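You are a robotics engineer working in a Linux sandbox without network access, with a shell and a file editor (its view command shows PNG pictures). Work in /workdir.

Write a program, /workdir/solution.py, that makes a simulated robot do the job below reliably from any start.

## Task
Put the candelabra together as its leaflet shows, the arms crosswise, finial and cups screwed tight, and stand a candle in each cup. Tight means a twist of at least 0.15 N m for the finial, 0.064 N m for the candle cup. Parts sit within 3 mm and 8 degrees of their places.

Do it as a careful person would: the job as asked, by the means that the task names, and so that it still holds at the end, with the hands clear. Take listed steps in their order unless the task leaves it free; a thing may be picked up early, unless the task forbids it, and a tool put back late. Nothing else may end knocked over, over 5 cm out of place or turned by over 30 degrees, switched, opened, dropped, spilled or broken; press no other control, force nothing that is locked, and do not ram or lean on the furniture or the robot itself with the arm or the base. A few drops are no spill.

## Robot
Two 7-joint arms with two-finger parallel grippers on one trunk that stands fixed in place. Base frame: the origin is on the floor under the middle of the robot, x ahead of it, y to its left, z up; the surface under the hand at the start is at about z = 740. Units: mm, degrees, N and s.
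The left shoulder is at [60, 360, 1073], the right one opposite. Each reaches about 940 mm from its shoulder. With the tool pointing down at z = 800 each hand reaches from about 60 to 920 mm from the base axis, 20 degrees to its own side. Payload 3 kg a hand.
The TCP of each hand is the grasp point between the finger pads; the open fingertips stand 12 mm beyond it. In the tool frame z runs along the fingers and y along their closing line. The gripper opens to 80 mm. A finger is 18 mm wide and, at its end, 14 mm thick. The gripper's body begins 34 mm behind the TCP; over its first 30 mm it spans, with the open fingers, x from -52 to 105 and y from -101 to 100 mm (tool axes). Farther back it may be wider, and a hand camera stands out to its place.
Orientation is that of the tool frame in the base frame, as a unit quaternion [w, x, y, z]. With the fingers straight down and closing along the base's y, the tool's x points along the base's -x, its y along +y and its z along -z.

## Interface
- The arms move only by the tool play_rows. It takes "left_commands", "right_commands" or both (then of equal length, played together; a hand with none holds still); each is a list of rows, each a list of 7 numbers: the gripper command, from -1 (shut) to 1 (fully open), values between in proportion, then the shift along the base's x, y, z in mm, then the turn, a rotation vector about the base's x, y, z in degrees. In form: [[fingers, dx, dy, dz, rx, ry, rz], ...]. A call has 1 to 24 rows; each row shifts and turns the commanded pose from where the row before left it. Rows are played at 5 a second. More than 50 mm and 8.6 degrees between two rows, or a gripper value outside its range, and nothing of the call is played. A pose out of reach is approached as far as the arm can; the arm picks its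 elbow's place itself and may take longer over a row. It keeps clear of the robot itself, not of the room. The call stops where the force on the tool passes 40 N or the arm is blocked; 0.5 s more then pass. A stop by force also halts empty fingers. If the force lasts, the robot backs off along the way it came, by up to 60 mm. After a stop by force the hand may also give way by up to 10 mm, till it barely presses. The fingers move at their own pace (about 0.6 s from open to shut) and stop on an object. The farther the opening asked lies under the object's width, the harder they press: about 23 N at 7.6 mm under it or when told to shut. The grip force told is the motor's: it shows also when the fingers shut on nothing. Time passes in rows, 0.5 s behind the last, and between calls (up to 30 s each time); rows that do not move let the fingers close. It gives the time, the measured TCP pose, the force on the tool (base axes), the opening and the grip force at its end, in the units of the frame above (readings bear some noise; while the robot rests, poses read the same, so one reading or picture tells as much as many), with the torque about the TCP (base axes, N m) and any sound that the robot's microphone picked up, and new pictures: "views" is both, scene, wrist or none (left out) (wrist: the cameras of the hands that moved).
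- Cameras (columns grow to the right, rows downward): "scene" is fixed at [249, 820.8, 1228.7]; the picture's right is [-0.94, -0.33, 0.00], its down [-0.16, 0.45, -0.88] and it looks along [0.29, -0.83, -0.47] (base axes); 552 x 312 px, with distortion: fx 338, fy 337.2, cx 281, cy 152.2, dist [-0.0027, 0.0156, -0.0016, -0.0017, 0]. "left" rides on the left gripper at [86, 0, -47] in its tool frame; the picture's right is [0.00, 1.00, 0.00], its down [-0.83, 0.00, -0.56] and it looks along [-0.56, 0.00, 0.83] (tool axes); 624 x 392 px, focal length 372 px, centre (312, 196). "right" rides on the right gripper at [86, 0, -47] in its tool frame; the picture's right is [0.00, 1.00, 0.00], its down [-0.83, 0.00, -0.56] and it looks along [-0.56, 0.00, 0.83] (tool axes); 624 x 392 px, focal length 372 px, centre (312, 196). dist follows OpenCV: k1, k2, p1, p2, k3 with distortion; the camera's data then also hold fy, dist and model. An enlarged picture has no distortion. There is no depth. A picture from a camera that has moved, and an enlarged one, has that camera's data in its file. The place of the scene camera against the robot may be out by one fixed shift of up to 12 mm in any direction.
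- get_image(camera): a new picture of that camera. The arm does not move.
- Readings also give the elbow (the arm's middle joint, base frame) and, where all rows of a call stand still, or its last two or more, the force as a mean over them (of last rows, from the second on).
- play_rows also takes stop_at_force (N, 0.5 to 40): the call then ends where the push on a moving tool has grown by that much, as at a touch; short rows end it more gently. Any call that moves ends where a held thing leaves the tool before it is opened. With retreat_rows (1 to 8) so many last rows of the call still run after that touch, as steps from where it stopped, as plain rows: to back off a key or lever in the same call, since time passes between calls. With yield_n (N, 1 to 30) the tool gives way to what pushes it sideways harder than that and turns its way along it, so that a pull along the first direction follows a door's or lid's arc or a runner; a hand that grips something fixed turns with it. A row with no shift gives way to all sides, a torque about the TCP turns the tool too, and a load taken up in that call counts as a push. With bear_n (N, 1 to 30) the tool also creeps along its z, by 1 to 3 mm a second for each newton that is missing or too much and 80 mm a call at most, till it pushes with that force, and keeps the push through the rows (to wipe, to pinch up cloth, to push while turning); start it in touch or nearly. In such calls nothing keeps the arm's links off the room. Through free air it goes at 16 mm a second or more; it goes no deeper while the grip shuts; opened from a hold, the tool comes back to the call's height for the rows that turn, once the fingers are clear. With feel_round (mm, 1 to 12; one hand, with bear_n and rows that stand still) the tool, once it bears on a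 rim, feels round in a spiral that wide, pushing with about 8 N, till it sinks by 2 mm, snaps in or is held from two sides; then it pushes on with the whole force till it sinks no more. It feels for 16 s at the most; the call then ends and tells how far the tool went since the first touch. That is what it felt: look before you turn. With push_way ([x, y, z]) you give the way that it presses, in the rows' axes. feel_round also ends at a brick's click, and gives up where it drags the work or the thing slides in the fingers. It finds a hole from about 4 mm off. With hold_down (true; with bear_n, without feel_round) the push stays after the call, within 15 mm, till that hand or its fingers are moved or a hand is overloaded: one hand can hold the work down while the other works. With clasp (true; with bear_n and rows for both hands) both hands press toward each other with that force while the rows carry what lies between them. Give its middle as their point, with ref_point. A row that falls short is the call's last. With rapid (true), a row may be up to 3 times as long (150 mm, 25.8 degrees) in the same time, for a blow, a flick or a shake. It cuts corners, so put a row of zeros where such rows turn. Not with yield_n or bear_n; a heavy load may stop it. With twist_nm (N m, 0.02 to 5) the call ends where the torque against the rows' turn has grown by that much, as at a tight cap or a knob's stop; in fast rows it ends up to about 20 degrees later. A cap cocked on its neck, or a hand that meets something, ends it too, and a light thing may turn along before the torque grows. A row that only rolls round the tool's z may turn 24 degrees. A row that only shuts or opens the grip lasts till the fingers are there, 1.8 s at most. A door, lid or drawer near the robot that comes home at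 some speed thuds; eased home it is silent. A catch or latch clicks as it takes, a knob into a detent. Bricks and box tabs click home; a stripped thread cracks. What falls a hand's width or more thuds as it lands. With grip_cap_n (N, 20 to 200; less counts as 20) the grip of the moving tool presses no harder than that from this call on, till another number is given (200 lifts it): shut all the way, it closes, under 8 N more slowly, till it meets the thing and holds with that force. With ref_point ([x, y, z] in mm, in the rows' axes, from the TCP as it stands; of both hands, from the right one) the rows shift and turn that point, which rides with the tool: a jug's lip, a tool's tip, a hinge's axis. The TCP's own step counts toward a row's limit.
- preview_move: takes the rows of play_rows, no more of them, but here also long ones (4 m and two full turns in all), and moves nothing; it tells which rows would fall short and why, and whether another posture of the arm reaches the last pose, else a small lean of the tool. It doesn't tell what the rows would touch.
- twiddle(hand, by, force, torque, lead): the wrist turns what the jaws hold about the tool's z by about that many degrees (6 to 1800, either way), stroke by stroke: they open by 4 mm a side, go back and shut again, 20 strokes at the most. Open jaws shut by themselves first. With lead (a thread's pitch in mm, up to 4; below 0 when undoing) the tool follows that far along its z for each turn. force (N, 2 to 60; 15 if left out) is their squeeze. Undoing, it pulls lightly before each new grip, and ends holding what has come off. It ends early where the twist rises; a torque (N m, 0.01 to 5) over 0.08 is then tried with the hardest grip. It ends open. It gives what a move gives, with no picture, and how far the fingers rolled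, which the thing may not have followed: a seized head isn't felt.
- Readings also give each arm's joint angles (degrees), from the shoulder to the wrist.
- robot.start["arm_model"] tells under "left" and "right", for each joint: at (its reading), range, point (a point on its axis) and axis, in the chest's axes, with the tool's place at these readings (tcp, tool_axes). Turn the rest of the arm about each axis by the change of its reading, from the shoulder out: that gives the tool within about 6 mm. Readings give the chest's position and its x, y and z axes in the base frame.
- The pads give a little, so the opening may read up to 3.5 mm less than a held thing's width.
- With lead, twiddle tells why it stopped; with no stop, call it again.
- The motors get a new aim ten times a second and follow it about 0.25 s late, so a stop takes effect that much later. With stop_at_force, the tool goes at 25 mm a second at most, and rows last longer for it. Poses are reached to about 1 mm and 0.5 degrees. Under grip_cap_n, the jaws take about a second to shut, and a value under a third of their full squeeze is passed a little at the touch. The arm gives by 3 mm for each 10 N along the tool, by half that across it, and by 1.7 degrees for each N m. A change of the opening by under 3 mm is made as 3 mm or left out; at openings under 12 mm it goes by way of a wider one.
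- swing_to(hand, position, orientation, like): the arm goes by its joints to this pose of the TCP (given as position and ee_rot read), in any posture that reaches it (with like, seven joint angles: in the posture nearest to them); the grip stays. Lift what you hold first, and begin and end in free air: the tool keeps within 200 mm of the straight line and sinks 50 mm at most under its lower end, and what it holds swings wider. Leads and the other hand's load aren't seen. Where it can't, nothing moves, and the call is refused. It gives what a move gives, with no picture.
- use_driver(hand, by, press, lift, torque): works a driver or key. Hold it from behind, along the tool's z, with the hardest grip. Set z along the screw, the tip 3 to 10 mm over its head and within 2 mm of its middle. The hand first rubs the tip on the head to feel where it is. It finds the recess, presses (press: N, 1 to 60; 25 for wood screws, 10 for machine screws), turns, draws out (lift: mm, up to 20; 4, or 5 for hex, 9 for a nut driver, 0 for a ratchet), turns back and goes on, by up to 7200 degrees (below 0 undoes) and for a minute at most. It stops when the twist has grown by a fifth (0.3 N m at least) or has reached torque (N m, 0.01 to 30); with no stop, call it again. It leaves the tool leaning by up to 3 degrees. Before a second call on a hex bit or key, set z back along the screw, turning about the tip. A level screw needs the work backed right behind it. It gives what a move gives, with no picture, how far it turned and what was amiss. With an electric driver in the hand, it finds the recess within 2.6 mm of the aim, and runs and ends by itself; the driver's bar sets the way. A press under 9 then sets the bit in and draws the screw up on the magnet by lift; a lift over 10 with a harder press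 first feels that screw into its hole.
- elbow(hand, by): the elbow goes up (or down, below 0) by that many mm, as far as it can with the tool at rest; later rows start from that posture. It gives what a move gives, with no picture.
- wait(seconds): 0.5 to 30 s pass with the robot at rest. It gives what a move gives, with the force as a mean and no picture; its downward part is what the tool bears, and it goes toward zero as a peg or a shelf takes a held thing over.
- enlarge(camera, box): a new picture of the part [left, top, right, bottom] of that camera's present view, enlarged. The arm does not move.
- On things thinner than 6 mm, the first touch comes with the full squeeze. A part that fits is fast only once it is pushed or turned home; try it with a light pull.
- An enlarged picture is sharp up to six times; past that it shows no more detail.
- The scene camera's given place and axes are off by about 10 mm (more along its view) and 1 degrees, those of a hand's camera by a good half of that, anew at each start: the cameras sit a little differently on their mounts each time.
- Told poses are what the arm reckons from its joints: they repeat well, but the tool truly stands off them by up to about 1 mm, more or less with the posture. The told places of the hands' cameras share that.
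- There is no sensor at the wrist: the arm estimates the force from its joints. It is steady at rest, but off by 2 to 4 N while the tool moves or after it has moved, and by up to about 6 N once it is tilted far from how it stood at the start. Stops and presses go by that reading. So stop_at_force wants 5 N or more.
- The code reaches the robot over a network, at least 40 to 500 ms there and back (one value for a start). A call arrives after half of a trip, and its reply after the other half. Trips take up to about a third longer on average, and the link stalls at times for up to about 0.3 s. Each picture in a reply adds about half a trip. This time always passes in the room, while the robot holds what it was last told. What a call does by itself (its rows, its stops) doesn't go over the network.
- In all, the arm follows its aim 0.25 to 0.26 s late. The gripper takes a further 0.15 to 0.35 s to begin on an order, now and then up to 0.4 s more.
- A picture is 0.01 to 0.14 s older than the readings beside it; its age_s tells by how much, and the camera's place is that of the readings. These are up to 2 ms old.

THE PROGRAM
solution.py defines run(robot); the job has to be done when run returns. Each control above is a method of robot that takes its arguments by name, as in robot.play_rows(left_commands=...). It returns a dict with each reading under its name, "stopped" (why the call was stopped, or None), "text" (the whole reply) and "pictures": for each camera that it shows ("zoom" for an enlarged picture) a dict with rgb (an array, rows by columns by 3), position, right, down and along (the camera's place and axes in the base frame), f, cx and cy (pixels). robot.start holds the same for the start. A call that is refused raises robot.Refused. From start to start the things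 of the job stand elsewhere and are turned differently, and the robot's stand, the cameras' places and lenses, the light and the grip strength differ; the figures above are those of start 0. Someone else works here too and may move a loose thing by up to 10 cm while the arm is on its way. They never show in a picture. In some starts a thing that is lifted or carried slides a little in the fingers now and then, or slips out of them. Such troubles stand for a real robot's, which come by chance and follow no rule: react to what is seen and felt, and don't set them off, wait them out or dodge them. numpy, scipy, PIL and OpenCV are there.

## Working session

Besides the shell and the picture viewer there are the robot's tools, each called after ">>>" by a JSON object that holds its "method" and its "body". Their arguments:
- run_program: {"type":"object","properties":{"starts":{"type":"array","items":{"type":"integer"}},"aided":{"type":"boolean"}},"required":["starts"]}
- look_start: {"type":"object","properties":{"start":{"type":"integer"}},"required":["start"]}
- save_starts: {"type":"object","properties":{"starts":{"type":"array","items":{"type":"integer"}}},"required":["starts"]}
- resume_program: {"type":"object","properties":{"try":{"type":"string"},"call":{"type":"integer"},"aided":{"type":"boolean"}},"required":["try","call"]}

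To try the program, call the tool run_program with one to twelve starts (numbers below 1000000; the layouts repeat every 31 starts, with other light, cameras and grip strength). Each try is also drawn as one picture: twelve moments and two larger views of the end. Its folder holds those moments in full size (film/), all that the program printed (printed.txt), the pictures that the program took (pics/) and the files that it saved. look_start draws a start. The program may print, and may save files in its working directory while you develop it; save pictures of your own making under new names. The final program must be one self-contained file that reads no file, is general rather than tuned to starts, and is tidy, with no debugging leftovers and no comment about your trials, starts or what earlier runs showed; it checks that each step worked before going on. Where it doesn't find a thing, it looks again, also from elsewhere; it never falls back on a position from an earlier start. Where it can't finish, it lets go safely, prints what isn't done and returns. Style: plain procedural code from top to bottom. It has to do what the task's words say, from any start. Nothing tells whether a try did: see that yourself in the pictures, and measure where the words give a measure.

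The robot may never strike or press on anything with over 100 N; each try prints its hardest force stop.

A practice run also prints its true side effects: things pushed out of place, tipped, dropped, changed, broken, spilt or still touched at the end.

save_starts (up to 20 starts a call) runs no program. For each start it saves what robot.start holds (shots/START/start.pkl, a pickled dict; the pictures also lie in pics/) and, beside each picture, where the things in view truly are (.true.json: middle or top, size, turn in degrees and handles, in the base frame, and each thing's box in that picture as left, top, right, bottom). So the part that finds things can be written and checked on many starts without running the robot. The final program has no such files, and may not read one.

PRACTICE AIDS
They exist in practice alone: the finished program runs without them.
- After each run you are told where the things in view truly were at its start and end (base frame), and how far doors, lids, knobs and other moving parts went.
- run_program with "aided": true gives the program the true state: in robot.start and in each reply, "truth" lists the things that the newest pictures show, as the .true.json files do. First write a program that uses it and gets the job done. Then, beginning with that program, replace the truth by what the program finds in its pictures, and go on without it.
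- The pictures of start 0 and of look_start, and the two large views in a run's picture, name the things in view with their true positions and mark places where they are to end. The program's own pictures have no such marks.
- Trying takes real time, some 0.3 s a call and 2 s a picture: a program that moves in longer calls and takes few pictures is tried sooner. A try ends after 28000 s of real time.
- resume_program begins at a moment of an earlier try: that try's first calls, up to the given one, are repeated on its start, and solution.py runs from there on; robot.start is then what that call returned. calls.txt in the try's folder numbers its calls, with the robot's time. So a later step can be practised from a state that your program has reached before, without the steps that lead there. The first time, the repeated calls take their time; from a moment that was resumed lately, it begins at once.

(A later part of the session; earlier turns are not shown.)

```bash
cd /workdir; cat src/e_find.py src/f_plan.py
```

```text
# ---------------------------------------------------------------- finding things

LEAST_SUPPORT = {"brass": 0.55, "dark": 0.45, "wax": 0.38}


def from_above(view, image, xs, ys, z):
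    """An image laid onto the plane at height z, rows along x; NaN where that is not shown."""
    grid = np.stack([*np.meshgrid(xs, ys, indexing="ij"), np.full((len(xs), len(ys)), z)], -1)
    pixels = project(view, camera_pose(view), grid)
    shown = np.all((pixels > 0) & (pixels < np.subtract(image.shape[1::-1], 1)), -1)
    flat = sample(image, pixels)
    flat[~shown | (sample(view["hidden"], pixels) > 0)] = np.nan
    return flat


def find_room(views):
    """Notes the table's edges, where it meets the bluer wall and floor, and the leaflet."""
    xs, ys = np.arange(200.0, 1100.0, 4), np.arange(-800.0, 800.0, 4)
    views = [masked(view) for view in views]
    layers = np.ma.masked_invalid([from_above(view, view["rgb"], xs, ys, TABLE) for view in views])
    top = np.ma.median(layers, axis=0)
    light = np.ma.log(top.mean(2) + 5)
    plain = (np.ma.where((brassiness(top) > -0.06) & (light > 3.4), 1.0, -1.0)).filled(0)
    across = np.cumsum(plain[(xs > 400) & (xs < 740)].sum(0))
    along = np.cumsum(plain[:, np.abs(ys) < 350].sum(1)[xs < 500][::-1])
    state["table"] = {"right": ys[np.argmin(across)], "left": ys[np.argmax(across)],
                      "front": xs[xs < 500][::-1][np.argmax(along)]}
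    white = (light > np.ma.median(light) + 0.25).filled(False).astype(float)
    band = ndimage.uniform_filter(white, (6, 105))
    rise = (np.roll(band, -3, 0) - np.roll(band, 3, 0)) * (np.abs(ys) < 300)
    row, column = np.unravel_index(np.argmax(rise[10:-10]), rise[10:-10].shape)
    if rise[row + 10, column] > 0.4:
        pose = make_pose([xs[row + 10], ys[column], TABLE])
        state["things"].append({"kind": "leaflet", "fixed": True,
                                "pose": fit(views, "leaflet", pose, table_slack("leaflet", pose), 12)[0]})


def on_table(spot, margin=0.0):
    table = state["table"]
    for thing in state["things"]:
        if thing["kind"] == "leaflet":
            depth, across, _ = apply(inverse(thing["pose"]), [*spot[:2], TABLE])
            if depth > -margin - 10 and abs(across) < 220 + margin:
                return False
    return table["front"] + margin < spot[0] < 1050 - margin and table["right"] + margin < spot[1] < table["left"] - margin


def rests(kind, yaw, upset):
    """The ways a thing may rest, as (yaw, lean); all but the finial stand upright unless upset."""
    leans = TILTS.get(kind, (0,)) if upset or kind == "finial" else (0,)
    return [(yaw + step, lean) for lean in leans for step in (range(0, 360, 45) if 0 < lean < 180 else (0,))]


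def brass_guesses(view, kinds, upset):
    """For each patch of brass, the kinds and poses whose silhouettes cover it best."""
    shown = view["hidden"] == 0
    smooth = cv2.GaussianBlur(view["rgb"], (0, 0), 0.8)
    brass = brassiness(smooth) > np.where(smooth[..., 0] > 190, 0.13, 0.24)
    labels, _ = ndimage.label(ndimage.binary_fill_holes(cv2.morphologyEx(brass.astype(np.uint8), cv2.MORPH_CLOSE, np.ones((3, 3)))) & shown)
    guesses = []
    for label in np.flatnonzero(np.bincount(labels.ravel())[1:] > 90) + 1:
        patch = labels == label
        spots = ground_point(view, np.argwhere(patch)[:, ::-1], TABLE + 14)[:, :2]
        centre = spots.mean(0)
        if not on_table(centre, -20):
            continue
        spread, axes = np.linalg.eigh(np.cov(spots.T))
        tried = []
        for kind in kinds:
            if (kind in SPAN) != (spread[1] > 36 ** 2):
                continue
            for yaw, lean in rests(kind, heading(axes[:, 1]), upset):
                pose = resting(kind, centre, yaw, lean)
                for _ in range(2):
                    cover = (draw(view, SHAPE[kind], pose) > 0) & shown
                    overlap = np.count_nonzero(cover & patch) / np.count_nonzero(cover | patch)
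                    if overlap < 0.2:
                        break
                    pose = shifted(pose, [*centre - ground_point(view, np.argwhere(cover)[:, ::-1], TABLE + 14)[:, :2].mean(0), 0])
                tried.append((overlap, kind, pose))
        tried.sort(key=lambda entry: -entry[0])
        guesses += [(kind, pose) for overlap, kind, pose in tried[:3] if overlap > max(0.5, tried[0][0] - 0.08)]
    return guesses


def plain_guesses(view, kind, upset):
    """Places that are lighter (for wax) or darker than their surroundings at the thing's size."""
    step = 8.0 if kind == "foot" else 3.0
    xs, ys = np.arange(240.0, 1040.0, step), np.arange(-720.0, 640.0, step)
    light = np.log(view["rgb"].mean(2) + 8) * (1 if kind == "candle" else -1)
    light[brassiness(view["rgb"]) > 0.24] = np.nan
    flat = from_above(view, light, xs, ys, TABLE + {"foot": 14, "bead": 20, "candle": 40}[kind])
    known = np.isfinite(flat).astype(np.float32)
    flat = np.nan_to_num(flat)

    def blurred(size):
        weight = cv2.GaussianBlur(known, (0, 0), size / step)
        return cv2.GaussianBlur(flat, (0, 0), size / step) / (weight + 1e-4), weight

    (inner, weight), (outer, _) = blurred(0.55 * RADIUS[kind]), blurred(1.2 * RADIUS[kind])
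    contrast = (inner - outer) * (weight > 0.4)
    peaks = np.argwhere((contrast > 0.05) & (contrast == ndimage.maximum_filter(contrast, int(1.6 * RADIUS[kind] / step))))
    spots = [(xs[i], ys[j]) for i, j in sorted(peaks, key=lambda peak: -contrast[tuple(peak)]) if on_table((xs[i], ys[j]))]
    return [(kind, resting(kind, spot, yaw, lean)) for spot in spots[:COUNT[kind] + 4]
            for yaw, lean in rests(kind, 0, upset) if yaw < 180]


def same_place(kind, pose, other_kind, other_pose):
    limit = 30 if kind in SPAN or other_kind in SPAN else 0.75 * (RADIUS[kind] + RADIUS[other_kind])
    return np.linalg.norm((middle(kind, pose) - middle(other_kind, other_pose))[:2]) < limit


def agreement(views, kind, pose, reach):
    """How well the views, each fitted by itself, bear a thing out; also the best of those fits."""
    fits = [fit([view], kind, pose, table_slack(kind, pose), reach) for view in views if in_sight(view, kind, pose)]
    votes = [shown * (support - LEAST_SUPPORT[MATERIAL.get(kind, "brass")]) for _, support, shown in fits]
    return (sum(votes), fits[np.argmax(votes)][0]) if fits else (0.0, pose)


def search(views, wanted, upset):
    """Looks for things that are not known yet; wanted tells how many of each kind. Returns those found."""
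    views = [masked(view) for view in views]
    sightings = []
    for view in views:
        guesses = brass_guesses(view, [kind for kind in wanted if kind not in MATERIAL], upset)
        guesses += [guess for kind in wanted if kind in MATERIAL for guess in plain_guesses(view, kind, upset)]
        for kind, pose in guesses:
            pose, support, shown = fit([view], kind, pose, table_slack(kind, pose), 14 if kind == "foot" else 9)
            if support > LEAST_SUPPORT[MATERIAL.get(kind, "brass")] and shown > 0.4:
                sightings.append((support * shown, kind, pose))
    candidates = []
    for _, kind, pose in sorted(sightings, key=lambda entry: -entry[0]):
        if not any(other == kind and same_place(kind, pose, other, at) and angle_between(pose[:3, 2], at[:3, 2]) < 25
                   for _, at, other in candidates):
            candidates.append((*agreement(views, kind, pose, 3 + state["doubt"]), kind))
    found = []
    for score, pose, kind in sorted(candidates, key=lambda entry: -entry[0]):
        taken = any(same_place(kind, pose, thing["kind"], thing["pose"]) for thing in found + state["things"]
                    if thing["kind"] != "leaflet")
        if score > 0.1 and not taken and sum(thing["kind"] == kind for thing in found) < wanted[kind]:
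            found.append({"kind": kind, "pose": pose, "fixed": False, "score": score})
    return found


# ---------------------------------------------------------------- keeping clear
# The hand is a set of spheres (x, y, z, radius). What it could hit is a set of upright prisms
# (x, y, angle, half length, half width, rounding, top).

def spheres(radius, xs, ys, zs):
    points = block(xs, ys, zs)
    return np.column_stack([points, np.full(len(points), radius)])


BODY = np.vstack([spheres(10, (-14, 0, 14), np.linspace(-91, 91, 15), (-44,)),
                  spheres(27, (0,), np.linspace(-74, 74, 7), (-70,)),
                  spheres(10, (-14, 14), (-92, 92), (-62, -80)),
                  spheres(12, (0,), (-90, -65, 65, 90), (-104,)),
                  spheres(6, (-46, -34), (-13, 0, 13), (-53, -81)),
                  spheres(5, (94,), (-10, 0, 10), (-56,)), spheres(18, (91,), (0,), (-69,)),
                  spheres(5, (104,), (-10, 10), (-71,)), spheres(10, (65,), (0,), (-82,)),
                  spheres(24, (-47,), (-47,), (-122,)), spheres(48, (0,), (0,), (-140, -175, -210, -250))])
WRIST_RADII = (62, 55, 62)


def arm_spheres(hand, poses, opening, load=None):
    """The spheres of fingers, hand, wrist and a held thing (its kind and its pose in the tool) for each pose."""
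    local = [spheres(4, (-5, 5), (side * (opening / 2 + 4), side * (opening / 2 + thick - 4)), (z,))
             for side in (-1, 1) for z, thick in ((8, 14), (-2, 15), (-12, 19), (-22, 25), (-30, 26))] + [BODY]
    if load is not None:
        corners = CORNERS["foot" if load[0] == "post" else load[0]][::5]
        points = apply(load[1], np.vstack([corners, corners * [0.55, 0.55, 1]]))
        local.append(np.column_stack([points, np.ones(len(points))]))
    local = np.vstack(local)
    centres = np.einsum("nij,sj->nsi", poses[:, :3, :3], local[:, :3]) + poses[:, None, :3, 3]
    return np.concatenate([centres, posture(hand, poses)[2][:, :3]], 1), np.concatenate([local[:, 3], WRIST_RADII])


def prisms_of(kind, pose):
    if kind == "leaflet":
        pieces = [block((0.46 * low, 195), (-212, 212), (low + 14,)) for low in range(0, 266, 14)]
    else:
        pieces = SHAPE[kind]
    rows = []
    for piece in pieces:
        points = apply(pose, piece).astype(np.float32)
        centre, radius = cv2.minEnclosingCircle(points[:, :2].copy())
        box_centre, (length, width), angle = cv2.minAreaRect(points[:, :2].copy())
        if np.pi * radius ** 2 < length * width:
            rows.append((*centre, 0, 0, 0, radius, points[:, 2].max()))
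        else:
            rows.append((*box_centre, angle, length / 2, width / 2, 0, points[:, 2].max()))
    return rows


def obstacles(without=(), planned=()):
    """The wall at the table's right, whatever stands beyond its left edge, and the things on it."""
    table = state["table"]
    rows = [(600, table["right"] - 496, 0, 900, 500, 0, 3000), (1150, table["left"] + 520, 0, 400, 500, 0, 1300),
            (600, table["left"] + 520, 0, 900, 500, 0, TABLE + 20)]
    skipped = [id(thing) for thing in [*without, *state["held"].values()]]
    skipped += [id(thing) for thing in things_of("foot") if id(thing.get("on")) in skipped]
    for thing in [*state["things"], *planned]:
        if id(thing) not in skipped:
            rows += prisms_of(thing["kind"], thing["pose"])
    return np.array(rows, float)


def side_gaps(points, prisms):
    """The level distance from each point to each prism."""
    dx, dy = points[..., 0, None] - prisms[:, 0], points[..., 1, None] - prisms[:, 1]
    cos, sin = np.cos(np.radians(prisms[:, 2])), np.sin(np.radians(prisms[:, 2]))
    along = np.maximum(np.abs(dx * cos + dy * sin) - prisms[:, 3], 0)
    across = np.maximum(np.abs(dy * cos - dx * sin) - prisms[:, 4], 0)
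    return np.maximum(np.hypot(along, across) - prisms[:, 5], 0)


def near(prisms, pose):
    return prisms[side_gaps(pose[:3, 3], prisms) < (170 if pose[2, 2] < -0.99 else 450)]


def clearance(hand, poses, opening, prisms):
    """For each tool pose, how far hand and wrist stay from the prisms and the table, up to 12."""
    result = []
    for pose, centres, radii in ((pose, *arm_spheres(hand, pose[None], opening)) for pose in poses):
        close = near(prisms, pose)
        gaps = np.hypot(side_gaps(centres[0], close), np.maximum(centres[0, :, 2, None] - close[:, 6], 0))
        floor = centres[0, :, 2] - TABLE + np.where(radii == 4, 10.5, 4.0)
        result.append(min(np.min(np.minimum(gaps.min(1, initial=99), floor) - radii), 12.0))
    return np.array(result)


def lowest_heights(hand, poses, opening, load, prisms, margin):
    """For each tool pose, the least height at which it keeps the margin from everything, and from a stray part."""
    centres, radii = arm_spheres(hand, poses, opening, load)
    heights = []
    for pose, points in zip(poses, centres):
        close = near(prisms, pose)
        room = (radii[:, None] + margin) ** 2 - side_gaps(points, close) ** 2
        lifts = np.where(room > 0, close[:, 6] + np.sqrt(np.abs(room)) - points[:, 2, None], -np.inf)
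        heights.append(pose[2, 3] + max(lifts.max(initial=-np.inf), np.max(TABLE + HEIGHT["candle"] + margin + radii - points[:, 2])))
    return np.array(heights)


def held_load(hand):
    thing = state["held"].get(hand)
    return thing and (thing["kind"], thing["grip"])


def route(hand, start, goal, opening, load, limit=1.25):
    """Tool poses from start to goal that rise over what is in the way, or None."""
    prisms = obstacles()
    margin = 18.0
    while margin > 3 and lowest_heights(hand, np.array([start, goal]), opening, load, prisms, margin).max() > 1250:
        margin -= 3
    half_way = (start[:3, 3] + goal[:3, 3]) / 2
    best_cost, best = np.inf, None
    for via in (None, half_way, start[:3, 3], goal[:3, 3], [560, 230 * SIDE[hand], half_way[2]], [600, 0, half_way[2]]):
        stops = [start, goal] if via is None else [start, make_pose(via, start[:3, :3]), make_pose(via, goal[:3, :3]), goal]
        poses = np.array([start] + [pose for a, b in zip(stops, stops[1:]) for pose in between(hand, a, b, 16, 4)])
        heights = np.maximum(lowest_heights(hand, poses, opening, load, prisms, margin), min(start[2, 3], goal[2, 3]))
        heights = ndimage.maximum_filter1d(heights, 3, mode="nearest")
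        steps = np.arange(len(poses))
        tops = np.concatenate([heights, [start[2, 3], goal[2, 3]]])
        heights = np.max(tops - 12.0 * np.abs(steps[:, None] - np.concatenate([steps, steps[[0, -1]]])), 1)
        poses[:, 2, 3] = np.minimum(np.maximum.accumulate(heights), np.maximum.accumulate(heights[::-1])[::-1])
        rise, effort = heights.max() - max(start[2, 3], goal[2, 3]), strain(hand, poses).max()
        cost = rise + 2 * len(poses) + 1000 * max(effort - 1.1, 0)
        if heights.max() < 1200 and effort < limit and cost < best_cost:
            best_cost, best = cost, poses
            if rise < 130 and effort < 1.1:
                break
    if best is None:
        return None
    path = list(best[2:-1:2]) + [best[-1]]
    if best[0][2, 3] > start[2, 3] + 1:
        path = between(hand, start, best[0]) + [best[0]] + path
    if best[-1][2, 3] > goal[2, 3] + 1:
        path = path + [best[-1]] + between(hand, best[-1], goal)
    return path


def travel(hand, goal, opening=None):
    """Takes the tool to the goal, after the other hand has gone out of the way."""
    for other in HANDS:
        if other != hand and goal is not PARK[hand] and not np.allclose(state["aim"][other], PARK[other], atol=5):
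            travel(other, PARK[other], 80)
    opening = state["opening"][hand] if opening is None else opening
    path = route(hand, state["aim"][hand], goal, max(opening, reading(hand, "grip_width")), held_load(hand), 2.5)
    if path is None:
        raise Setback(f"the {hand} hand finds no free way")
    state["opening"][hand] = opening
    follow(hand, path + [goal] * (path[-1] is not goal and not np.allclose(path[-1], goal)))


def lifted_clear(hand, pose, opening, margin=15.0):
    """The tool pose, raised as far as it takes to stand free."""
    height = lowest_heights(hand, pose[None], opening, held_load(hand), obstacles(), margin)[0]
    return shifted(pose, UP * max(height - pose[2, 3], 0))


# ---------------------------------------------------------------- choosing grasps and places

# For each kind: the width that the fingers take, and the TCP's height on its axis when it is
# taken from above and when it is taken at a slant or lying.
GRASP = {"post": (10, 115, 115), "bell cover": (27, 39, 35), "long arm": (28, 14, 14), "bead": (38, 25, 20),
         "short arm": (28, 14, 14), "collar": (31, 13.5, 13.5), "finial": (26.6, 32, 28.5), "cup": (44, 35, 29),
         "candle": (36, 39, 31)}
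SEAT = {"bell cover": 20, "long arm": 56, "bead": 70, "short arm": 106, "collar": 120, "finial": 132}
CUP_FLOOR = 14.0


def things_of(kind):
    return [thing for thing in state["things"] if thing["kind"] == kind]


def loose_things():
    return [thing for thing in state["things"] if not thing["fixed"]]


def finished(site):
    """The whole candelabra on a foot that stands at site, in the order of building."""
    parts = [("foot", site), ("post", site)]
    parts += [(kind, site @ make_pose(UP * seat, turn(UP * 90 * (kind == "short arm")))) for kind, seat in SEAT.items()]
    cups = [pose @ make_pose([end * SPAN[kind], 0, DISH_TOP]) for kind, pose in parts if kind in SPAN for end in (1, -1)]
    parts += [("cup", pose) for pose in cups] + [("candle", shifted(pose, UP * CUP_FLOOR)) for pose in cups]
    return [{"kind": kind, "pose": pose} for kind, pose in parts]


def footprint(kind, pose):
    """Centres of discs that cover a thing from above, and their radius."""
    if kind in SPAN:
        return apply(pose, block(np.linspace(-1, 1, 5) * SPAN[kind], (0,), (0,))), 22.0
    return middle(kind, pose)[None], RADIUS["foot" if kind == "post" else kind] + 8.0 * (tilt(pose) > 45)


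def in_the_way(site):
    """The loose things that would be hard to take once the parts before them stand at site."""
    prisms, crowding = [], []
    for part in finished(site):
        prisms += prisms_of(part["kind"], part["pose"])
        for thing in things_of(part["kind"]):
            centres, radius = footprint(thing["kind"], thing["pose"])
            gaps = side_gaps(centres, np.array(prisms)) - radius
            tall = np.array(prisms)[:, 6] > TABLE + 45
            if part["kind"] in SEAT:
                tall[-len(SHAPE[part["kind"]]):] = False
            middle_gap = gaps[len(gaps) // 2, tall].min(initial=99)
            if not thing["fixed"] and (gaps[:, :1].min() < 12 or gaps[:, tall].min(initial=99) < 12 or middle_gap < 55):
                crowding += [] if among(thing, crowding) else [thing]
    return crowding


def choose_site():
    """Where the foot is to stand: in reach of both hands, with as little shifting of things as may be."""
    post = things_of("post")[0]["pose"]
    here = make_pose(post[:3, 3], turn(UP * wrap(heading(post[:3, 0]), 90)))
    leaflet = np.array([row for thing in things_of("leaflet") for row in prisms_of("leaflet", thing["pose"])]).reshape(-1, 7)
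    choices = []
    for site in [here] + [make_pose([x, y, TABLE]) for x in range(490, 641, 30) for y in range(-120, 121, 30)]:
        studs = np.array([part["pose"][:3, 3] for part in finished(site) if part["kind"] == "cup"])
        tools = np.array([make_pose(stud + UP * rise, tool_axes(0)) for stud in studs for rise in (35, 130)])
        handy = max(strain(hand, tools).max() for hand in HANDS) < 0.4 and abs(site[1, 3]) < 130
        if handy and side_gaps(studs, leaflet).min(initial=999) > 90 and on_table(site[:3, 3], 80):
            distance = np.linalg.norm(site[:3, 3] - post[:3, 3])
            choices.append((1.5 * (site is not here) + len(in_the_way(site)) + distance / 400, site))
    return min(choices, key=lambda choice: choice[0], default=(0, here))[1]


def grasp_poses(thing, pitches):
    """Tool poses that take the thing by its sides, each with a measure of how awkward it is."""
    kind, pose = thing["kind"], thing["pose"]
    upright, lying = tilt(pose) < 20, 20 <= tilt(pose) < 160
    if kind in SPAN:
        yaws = [(heading(pose[:3, 0]) + flip + skew, abs(skew) / 7) for flip in (0, 180) for skew in (-28, -14, 0, 14, 28)]
    elif kind == "post":
        yaws = [(heading(pose[:3, 0]) + flip, 0) for flip in range(0, 360, 90)]
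    elif lying:
        yaws = [(heading(pose[:3, 2]) + flip, 0) for flip in (0, 180)]
    else:
        yaws = [(yaw, 0) for yaw in range(0, 360, 10)]
    result = []
    for pitch in pitches:
        point = apply(pose, UP * GRASP[kind][1 if upright and pitch == 0 else 2])
        point[2] = max(point[2], TABLE + 1.5 + 12 * np.cos(np.radians(pitch)) + 9 * np.sin(np.radians(abs(pitch))))
        result += [(make_pose(point, tool_axes(yaw, pitch)), cost + abs(pitch) / 5) for yaw, cost in yaws]
    return result


def alike(pose, other):
    return np.linalg.norm(pose[:3, 3] - other[:3, 3]) < 4 and np.abs(pose[:3, :3] - other[:3, :3]).max() < 0.2


def good_grasps(thing, pitches, hands=HANDS):
    """The grasps that are in reach and clear, the best first, as (hand, tool pose, opening)."""
    prisms, ranked = obstacles(), []
    poses, costs = map(np.array, zip(*grasp_poses(thing, pitches)))
    for hand in hands:
        present = tool_angles(hand, state["aim"][hand])[0]
        efforts = np.maximum(strain(hand, poses), strain(hand, np.array([backed(pose, HOVER) for pose in poses])))
        for pose, cost, effort in zip(poses, costs, efforts):
            if effort > 1 or any(alike(pose, failed) for failed in state["failed"]):
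                continue
            cost += 4 * effort + abs(tool_angles(hand, pose)[0] - present) / 120
            cost += np.linalg.norm(pose[:3, 3] - state["aim"][hand][:3, 3]) / 400 - SIDE[hand] * pose[1, 3] / 200
            for spare in (24, 12):
                opening = GRASP[thing["kind"]][0] + spare
                clear = clearance(hand, [pose, backed(pose, 25), backed(pose, HOVER)], opening, prisms).min()
                if clear > 3:
                    ranked.append((cost - clear, hand, pose, opening))
                if clear > 6:
                    break
    return [entry[1:] for entry in sorted(ranked, key=lambda entry: entry[0])]


HOVER = 60.0


def righting(thing, grasp):
    """The turn that stands a thing up in this grasp, or lays it down if it is on its head."""
    axis = thing["pose"][:3, 2]
    if tilt(thing["pose"]) > 160:
        return turn(90 * unit(np.cross(grasp[:3, 2], -UP)))
    return turn(unit(np.cross(axis, UP)) * tilt(thing["pose"]))


def set_down_pose(hand, thing, grasp, opening, rotation, site):
    """The best pose for the thing on the table, turned by rotation and about the vertical, or None.

    The foot goes to the site; anything else goes where it is easy to take while the site is built on.
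    """
    kind, grip = thing["kind"], inverse(grasp) @ thing["pose"]
    start = middle(kind, thing["pose"])
    if kind == "post":
        prisms, spots = obstacles([thing]), site[None, :3, 3]
        yaws = heading(site[:3, 0]) - heading(thing["pose"][:3, 0]) + np.arange(0, 360, 90)
    else:
        prisms, spots = obstacles([thing], finished(site)), block(range(380, 721, 20), range(-480, 481, 20), (0,))
        spots, yaws = spots[[on_table(spot, 70) for spot in spots]], range(0, 360, 30)
    tall = prisms[:, 6] > TABLE + 52
    choices = []
    for yaw in yaws:
        axes = turn(UP * yaw) @ rotation @ thing["pose"][:3, :3]
        poses = np.repeat(grounded(kind, make_pose(-axes[:, 2] * HEIGHT[kind] / 2, axes))[None], len(spots), 0)
        centres, radius = footprint(kind, poses[0])
        poses[:, :2, 3] += spots[:, :2]
        tools = poses @ inverse(grip)
        gaps = side_gaps(centres + spots[:, None], prisms).min(1) - radius
        room = np.minimum(np.min(gaps - 35 * tall, 1), 35)
        if tilt(poses[0]) > 45:
            nexts = np.array([make_pose([*spot[:2], TABLE + 17], tool_axes(heading(axes[:, 2]) + 180, 30)) for spot in spots])
        else:
            upright = tool_axes(tool_yaw(tools[0]))
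            nexts = np.array([make_pose([*spot[:2], TABLE + GRASP[kind][1]], upright) for spot in spots])
        raised = tools + make_pose(UP * 70) - np.eye(4)
        effort = np.max([strain(hand, group) for group in (tools, raised, nexts)], 0)
        cost = 4 * effort - room / 3 + np.linalg.norm((spots - start)[:, :2], axis=1) / 60 + abs(wrap(yaw)) / 90
        inside = np.min(centres[:, 0]) + spots[:, 0] > state["table"]["front"] + 40
        usable = (effort < 0.9) & ((kind == "post") | (room > 10) & inside)
        choices += zip(cost[usable], poses[usable], tools[usable], nexts[usable])
    for _, pose, tool, following in sorted(choices, key=lambda choice: choice[0])[:600]:
        checked = np.array([tool, backed(tool, HOVER), following, backed(following, HOVER)])
        if strain(hand, checked).max() < 1 and clearance(hand, checked, opening, prisms).min() > 7:
            if route(hand, shifted(grasp, UP * 30), shifted(tool, UP * 62), opening, (kind, grip)) is not None:
                return pose
    return None


def plan_shift(thing, site):
    """How to bring a thing to a better place, upright if one move can do it: (hand, grasp, opening, pose)."""
    grasps = good_grasps(thing, (0, 15, 30, 38, -15, -30, -38, -45, -52, -60))
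    for stand_up in (True, False):
        for hand, grasp, opening in grasps:
            rotation = righting(thing, grasp) if stand_up else np.eye(3)
            if (rotation @ grasp[:3, 2])[2] < -0.45:
                pose = set_down_pose(hand, thing, grasp, opening, rotation, site)
                if pose is not None and (tilt(pose) < 160):
                    return hand, grasp, opening, pose
    return None
```

```bash
cd /workdir; cat src/g_track.py src/i_job.py
```

```text
# ---------------------------------------------------------------- keeping track of things

def riders(thing):
    """All that sits on a thing, directly or not."""
    return [rider for other in state["things"] if other.get("on") is thing for rider in (other, *riders(other))]


def update(thing, pose):
    """Notes a thing's new pose; what sits on it goes along."""
    change = pose @ inverse(thing["pose"])
    for other in (thing, *riders(thing)):
        other["pose"] = change @ other["pose"]


def forget(thing):
    state["things"] = [other for other in state["things"] if not among(other, (thing, *riders(thing)))]


def best_fit(views, thing, guesses, slack, reaches=(6, 20)):
    """The best fit of a thing with the brass on it, from the guesses; None if the pictures don't bear it out."""
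    group = [thing] + [rider for rider in riders(thing) if rider["kind"] not in MATERIAL]
    extra = [apply(inverse(thing["pose"]) @ rider["pose"], piece) for rider in group[1:] for piece in SHAPE[rider["kind"]]]
    views = [masked(view, *group) for view in views]
    least, best = LEAST_SUPPORT[MATERIAL.get(thing["kind"], "brass")], (None, 0.0)
    for reach, guess in ((reach, guess) for reach in reaches for guess in guesses):
        pose, support, _ = fit(views, thing["kind"], guess, slack, reach, extra)
        state["top"] = support
        if support > max(least, best[1] + 0.03):
            best = pose, support
    trace("   fit", thing["kind"], best[1] or state["top"], "none" if best[0] is None else best[0][:3, 3] - thing["pose"][:3, 3], best[0])
    return best[0]


def confirm(views, thing, slack):
    """Fits a thing anew where it should be. Tells whether it is there."""
    pose = best_fit(views, thing, [thing["pose"]], slack)
    if pose is not None:
        if slack[2] is None and 45 < tilt(pose) < 150:
            pose = resting(thing["kind"], middle(thing["kind"], pose), heading(pose[:3, 2]), tilt(pose))
        update(thing, pose)
    return pose is not None


def confirm_stack(views):
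    """Fits the post with all that is on it, and each arm within its play."""
    post = things_of("post")[0]
    arms = [rider for rider in riders(post) if rider["kind"] in SPAN]
    clamped = any(rider["kind"] == "finial" for rider in riders(post))
    if not confirm(views, post, [5, 5, None, 0, 0, 8 * clamped]):
        post["lost"] = True
        raise Setback("the foot is not where it was")
    for arm in arms:
        confirm(views, arm, [0, 0, 0, 0, 0, 3])
    if arms:
        confirm(views, post, [2, 2, None, 0, 0, 0])


def confirm_grip(views, thing):
    """Fits how the held thing lies between the fingers, in case it has slid down or turned."""
    seen = things_of("foot")[0] if thing["kind"] == "post" else thing
    tool = make_pose(0, views[-1]["tool"][:3, :3])
    views = [dict(masked(view, seen), tool=tool) for view in views]
    spin, start = 3 * (thing["kind"] in SPAN), tool @ thing["grip"]
    slid = [fit(views, seen["kind"], shifted(start, -UP * drop), [0.15, 0.15, 5, 0, 0, spin], 6)[:2] for drop in (0, 5, 10, 15)]
    pose, support = max(slid, key=lambda result: result[1] - 0.01 * abs(result[0][2, 3] - start[2, 3]))
    turned, better, _ = fit(views, seen["kind"], pose, [5, 5, 5, 6, 6, spin], 20)
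    trace("   grip", thing["kind"], [round(s[1], 2) for s in slid], pose[:3, 3] - start[:3, 3], "free", better, turned[:3, 3] - start[:3, 3], tilt(turned))
    if better > support + 0.2:
        pose, support = turned, better
    if support > 0.4:
        thing["grip"] = inverse(tool) @ pose


def missing():
    counts = {kind: count - len(things_of(kind)) for kind, count in COUNT.items()}
    return {kind: count for kind, count in counts.items() if count > 0}


def find_post(views):
    """Finds the foot, and from there the post with whatever is on it, however it is turned."""
    if not things_of("post"):
        post = {"kind": "post", "pose": things_of("foot")[0]["pose"], "fixed": True}
        things_of("foot")[0].update(on=post, fixed=True)
        state["things"].append(post)
    post = things_of("post")[0]
    known, spots = state["things"], [post["pose"][:3, 3]]
    if post.get("lost"):
        state["things"] = [thing for thing in known if not among(thing, (post, *riders(post)))]
        bare = [masked(view) for view in views]
        state["things"] = known
        fits = [fit(bare, kind, pose, table_slack(kind, pose), 14) for view in bare for kind, pose in plain_guesses(view, "foot", False)]
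        spots += [pose[:3, 3] for pose, _, _ in sorted(fits, key=lambda result: -result[1] * result[2])[:3]]
    guesses = [make_pose(spot, turn(UP * yaw) @ post["pose"][:3, :3]) for spot in spots
               for yaw in sorted(range(-90, 90, 15) if len(riders(post)) > 2 else range(-45, 45, 15), key=abs)]
    views = [view for view in views if any(in_sight(view, "post", make_pose(spot)) for spot in spots)]
    pose = best_fit(views, post, guesses, [3, 3, None, 0, 0, 15], (6,)) if views else None
    if pose is not None:
        update(post, pose)
    post["lost"] = pose is None and post.get("lost", False)


SURVEY = [(440, 420, 0, -15), (620, 340, 0, 0), (640, 90, 0, 0), (620, 220, -90, 0), (440, 90, 0, -12), (450, 300, -90, 0)]
SECOND_SURVEY = [(560, 330, 25, 0), (680, 400, -35, 0), (560, 120, 45, 0), (450, 200, 50, 0), (470, 20, -130, 0)]


def survey_views(stations):
    views = []
    for hand in HANDS:
        for x, y, yaw, pitch in stations:
            goal = make_pose([x, y * SIDE[hand], 1080], tool_axes(yaw * SIDE[hand], pitch))
            if "table" in state:
                travel(hand, goal)
            else:
                glide(hand, goal, 40)
            views.append(look(hand))
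        glide(hand, PARK[hand], 40)
    return views


def survey():
    """Finds the table, the leaflet and the parts, and with their help how the cameras sit."""
    for hand in HANDS:
        glide(hand, shifted(state["aim"][hand], UP * (1080 - state["aim"][hand][2, 3])), 40)
        glide(hand, make_pose(PARK[hand][:3, 3], tool_axes(0)), 40)
    views = survey_views(SURVEY)
    for reach in (14, 4):
        state["things"] = []
        find_room(views)
        state["things"] += search(views, COUNT, False)
        if loose_things():
            calibrate(views, loose_things(), reach)
            state["doubt"] = 1.5
    if missing():
        views += survey_views(SECOND_SURVEY)
        state["things"] += search(views, missing(), True)
    if not things_of("foot"):
        raise Setback("the foot is not found")
    find_post(views)
    trace("surveyed", missing())


def review(views):
    """Checks the things that the views show, and looks for those that are not where they were."""
    if things_of("post")[0].get("lost"):
        find_post(views)
    for thing in loose_things():
        seen = [masked(view, thing) for view in views if in_sight(view, thing["kind"], thing["pose"])]
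        if seen and not among(thing, state["held"].values()) and agreement(seen, thing["kind"], thing["pose"], 4)[0] < -0.1:
            trace("   gone", thing["kind"], thing["pose"])
            forget(thing)
    if missing():
        found = search(views, missing(), True)
        trace("   found", *[item for thing in found for item in (thing["kind"], thing["pose"], thing["score"])], missing())
        state["things"] += found


def look_around(hand):
    """Looks over the table round the hand, and then over all of it, till every part is accounted for."""
    centre = np.clip(state["aim"][hand][:3, 3], [380, -420, 1040], [640, 420, 1040])
    views = []
    for back, yaw in ((50, 0), (0, -70 * SIDE[hand])):
        goal = make_pose(centre - back * way(0), tool_axes(yaw))
        if strain(hand, goal[None])[0] < 1:
            travel(hand, goal)
            views.append(look(hand))
    review(views)
    for stations in (SURVEY, SECOND_SURVEY):
        if missing() or things_of("post")[0].get("lost"):
            views += survey_views(stations)
            review(views)


def align_cameras():
    """Turns each hand on the spot above the post, which shows just where its axis runs in its camera."""
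    post = things_of("post")[0]
    views = []
    for hand in HANDS:
        for yaw in (50, -10, -70, -130):
            travel(hand, make_pose(post["pose"][:3, 3] + UP * 200, tool_axes(yaw * SIDE[hand])), 80)
            views.append(look(hand))
        if not confirm(views[-4:], post, [5, 5, None, 0, 0, 15]):
            post["lost"] = True
            raise Setback("the foot is not where it was")
        calibrate(views[-4:], [post], 4, 0.3, 0.001)
    post["pose"] = make_pose(post["pose"][:3, 3], turn(UP * wrap(heading(post["pose"][:3, 0]), 90)))
    things_of("foot")[0]["pose"] = post["pose"]


# ---------------------------------------------------------------- the job

def free_hand(hand):
    """Gets a hand out of wherever it is: it keeps hold of a loose part and lets go of anything else."""
    thing = state["held"].get(hand)
    loose = thing is not None and (thing["kind"] == "post" or not thing["fixed"])
    if loose and abs(reading(hand, "grip_width") - GRASP[thing["kind"]][0]) < 7:
        feel(hand, UP * 30, 5, 15)
        return
    if thing is not None:
        state["held"].pop(hand)
        thing["lost"] = True
        if not thing["fixed"]:
            forget(thing)
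    if state["opening"][hand] == 0:
        set_fingers(hand, min(reading(hand, "grip_width") + 14, 80))
    if state["aim"][hand][2, 3] < 1000:
        feel(hand, -HOVER * state["aim"][hand][:3, 2], 5, 15)


def put_aside(hand):
    """Sets what the hand holds down on a free spot."""
    thing = state["held"][hand]
    site = choose_site() if thing["kind"] == "post" else things_of("post")[0]["pose"]
    grasp, opening = state["aim"][hand], GRASP[thing["kind"]][0] + 20
    update(thing, grasp @ thing["grip"])
    if tilt(thing["pose"]) > 20 and thing["kind"] in TILTS and (righting(thing, grasp) @ grasp[:3, 2])[2] > -0.45:
        rotation = turn(unit(np.cross(thing["pose"][:3, 2], UP)) * (tilt(thing["pose"]) - 90))
    else:
        rotation = righting(thing, grasp)
    pose = set_down_pose(hand, thing, grasp, opening, rotation, site)
    if pose is None:
        raise Setback(f"there is no free spot for the {thing['kind']}")
    set_down(hand, thing, pose, opening)


def recover():
    """After a setback: frees the hands, looks where things are now, and sets down what is held."""
    busy = [hand for hand in HANDS if not np.allclose(state["aim"][hand], PARK[hand], atol=5)]
    for hand in busy:
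        free_hand(hand)
    if things_of("post"):
        look_around(busy[0] if busy else HANDS[0])
    for hand in list(state["held"]):
        put_aside(hand)


def persist(step, *arguments):
    """Does a step, looking again and trying anew after each setback."""
    for attempt in range(7):
        try:
            if attempt:
                recover()
            return step(*arguments)
        except Setback as setback:
            print(f"setback: {setback}")
            last = setback
    raise last


def begin():
    """Stands the foot where both hands can work on it, and puts the first part on."""
    post = things_of("post")[0]
    if len(riders(post)) == 1:
        site = choose_site()
        trace("site", site)
        for thing in in_the_way(site):
            shift(thing, site)
        if np.linalg.norm(site[:2, 3] - post["pose"][:2, 3]) > 5:
            shift(post, site)
        align_cameras()
        checkpoint("site")
    mount("bell cover", post, make_pose(UP * SEAT["bell cover"]))


def build():
    persist(begin)
    post = things_of("post")[0]
    for kind, seat in SEAT.items():
        persist(mount, kind, post, make_pose(UP * seat, turn(UP * 90 * (kind == "short arm"))))
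        checkpoint(kind)
    cups = []
    for kind in SPAN:
        for end in (1, -1):
            cups.append(persist(mount, "cup", things_of(kind)[0], make_pose([end * SPAN[kind], 0, DISH_TOP])))
            checkpoint("cup")
    for cup in cups:
        persist(mount, "candle", cup, make_pose(UP * CUP_FLOOR))
    checkpoint("end")


def run(robot):
    state.update(robot=robot, reply=robot.start, model=robot.start["arm_model"], things=[], held={}, gain={}, doubt=9.0,
                 mount={}, failed=[], opening={hand: 80 for hand in HANDS})
    state["aim"] = {hand: measured(hand) for hand in HANDS}
    for hand in HANDS:
        make_view(hand, robot.start["pictures"][hand])
    try:
        persist(survey)
        build()
    except Setback as setback:
        print(f"not finished: {setback}")
    for hand in HANDS:
        travel(hand, PARK[hand], 80)
```

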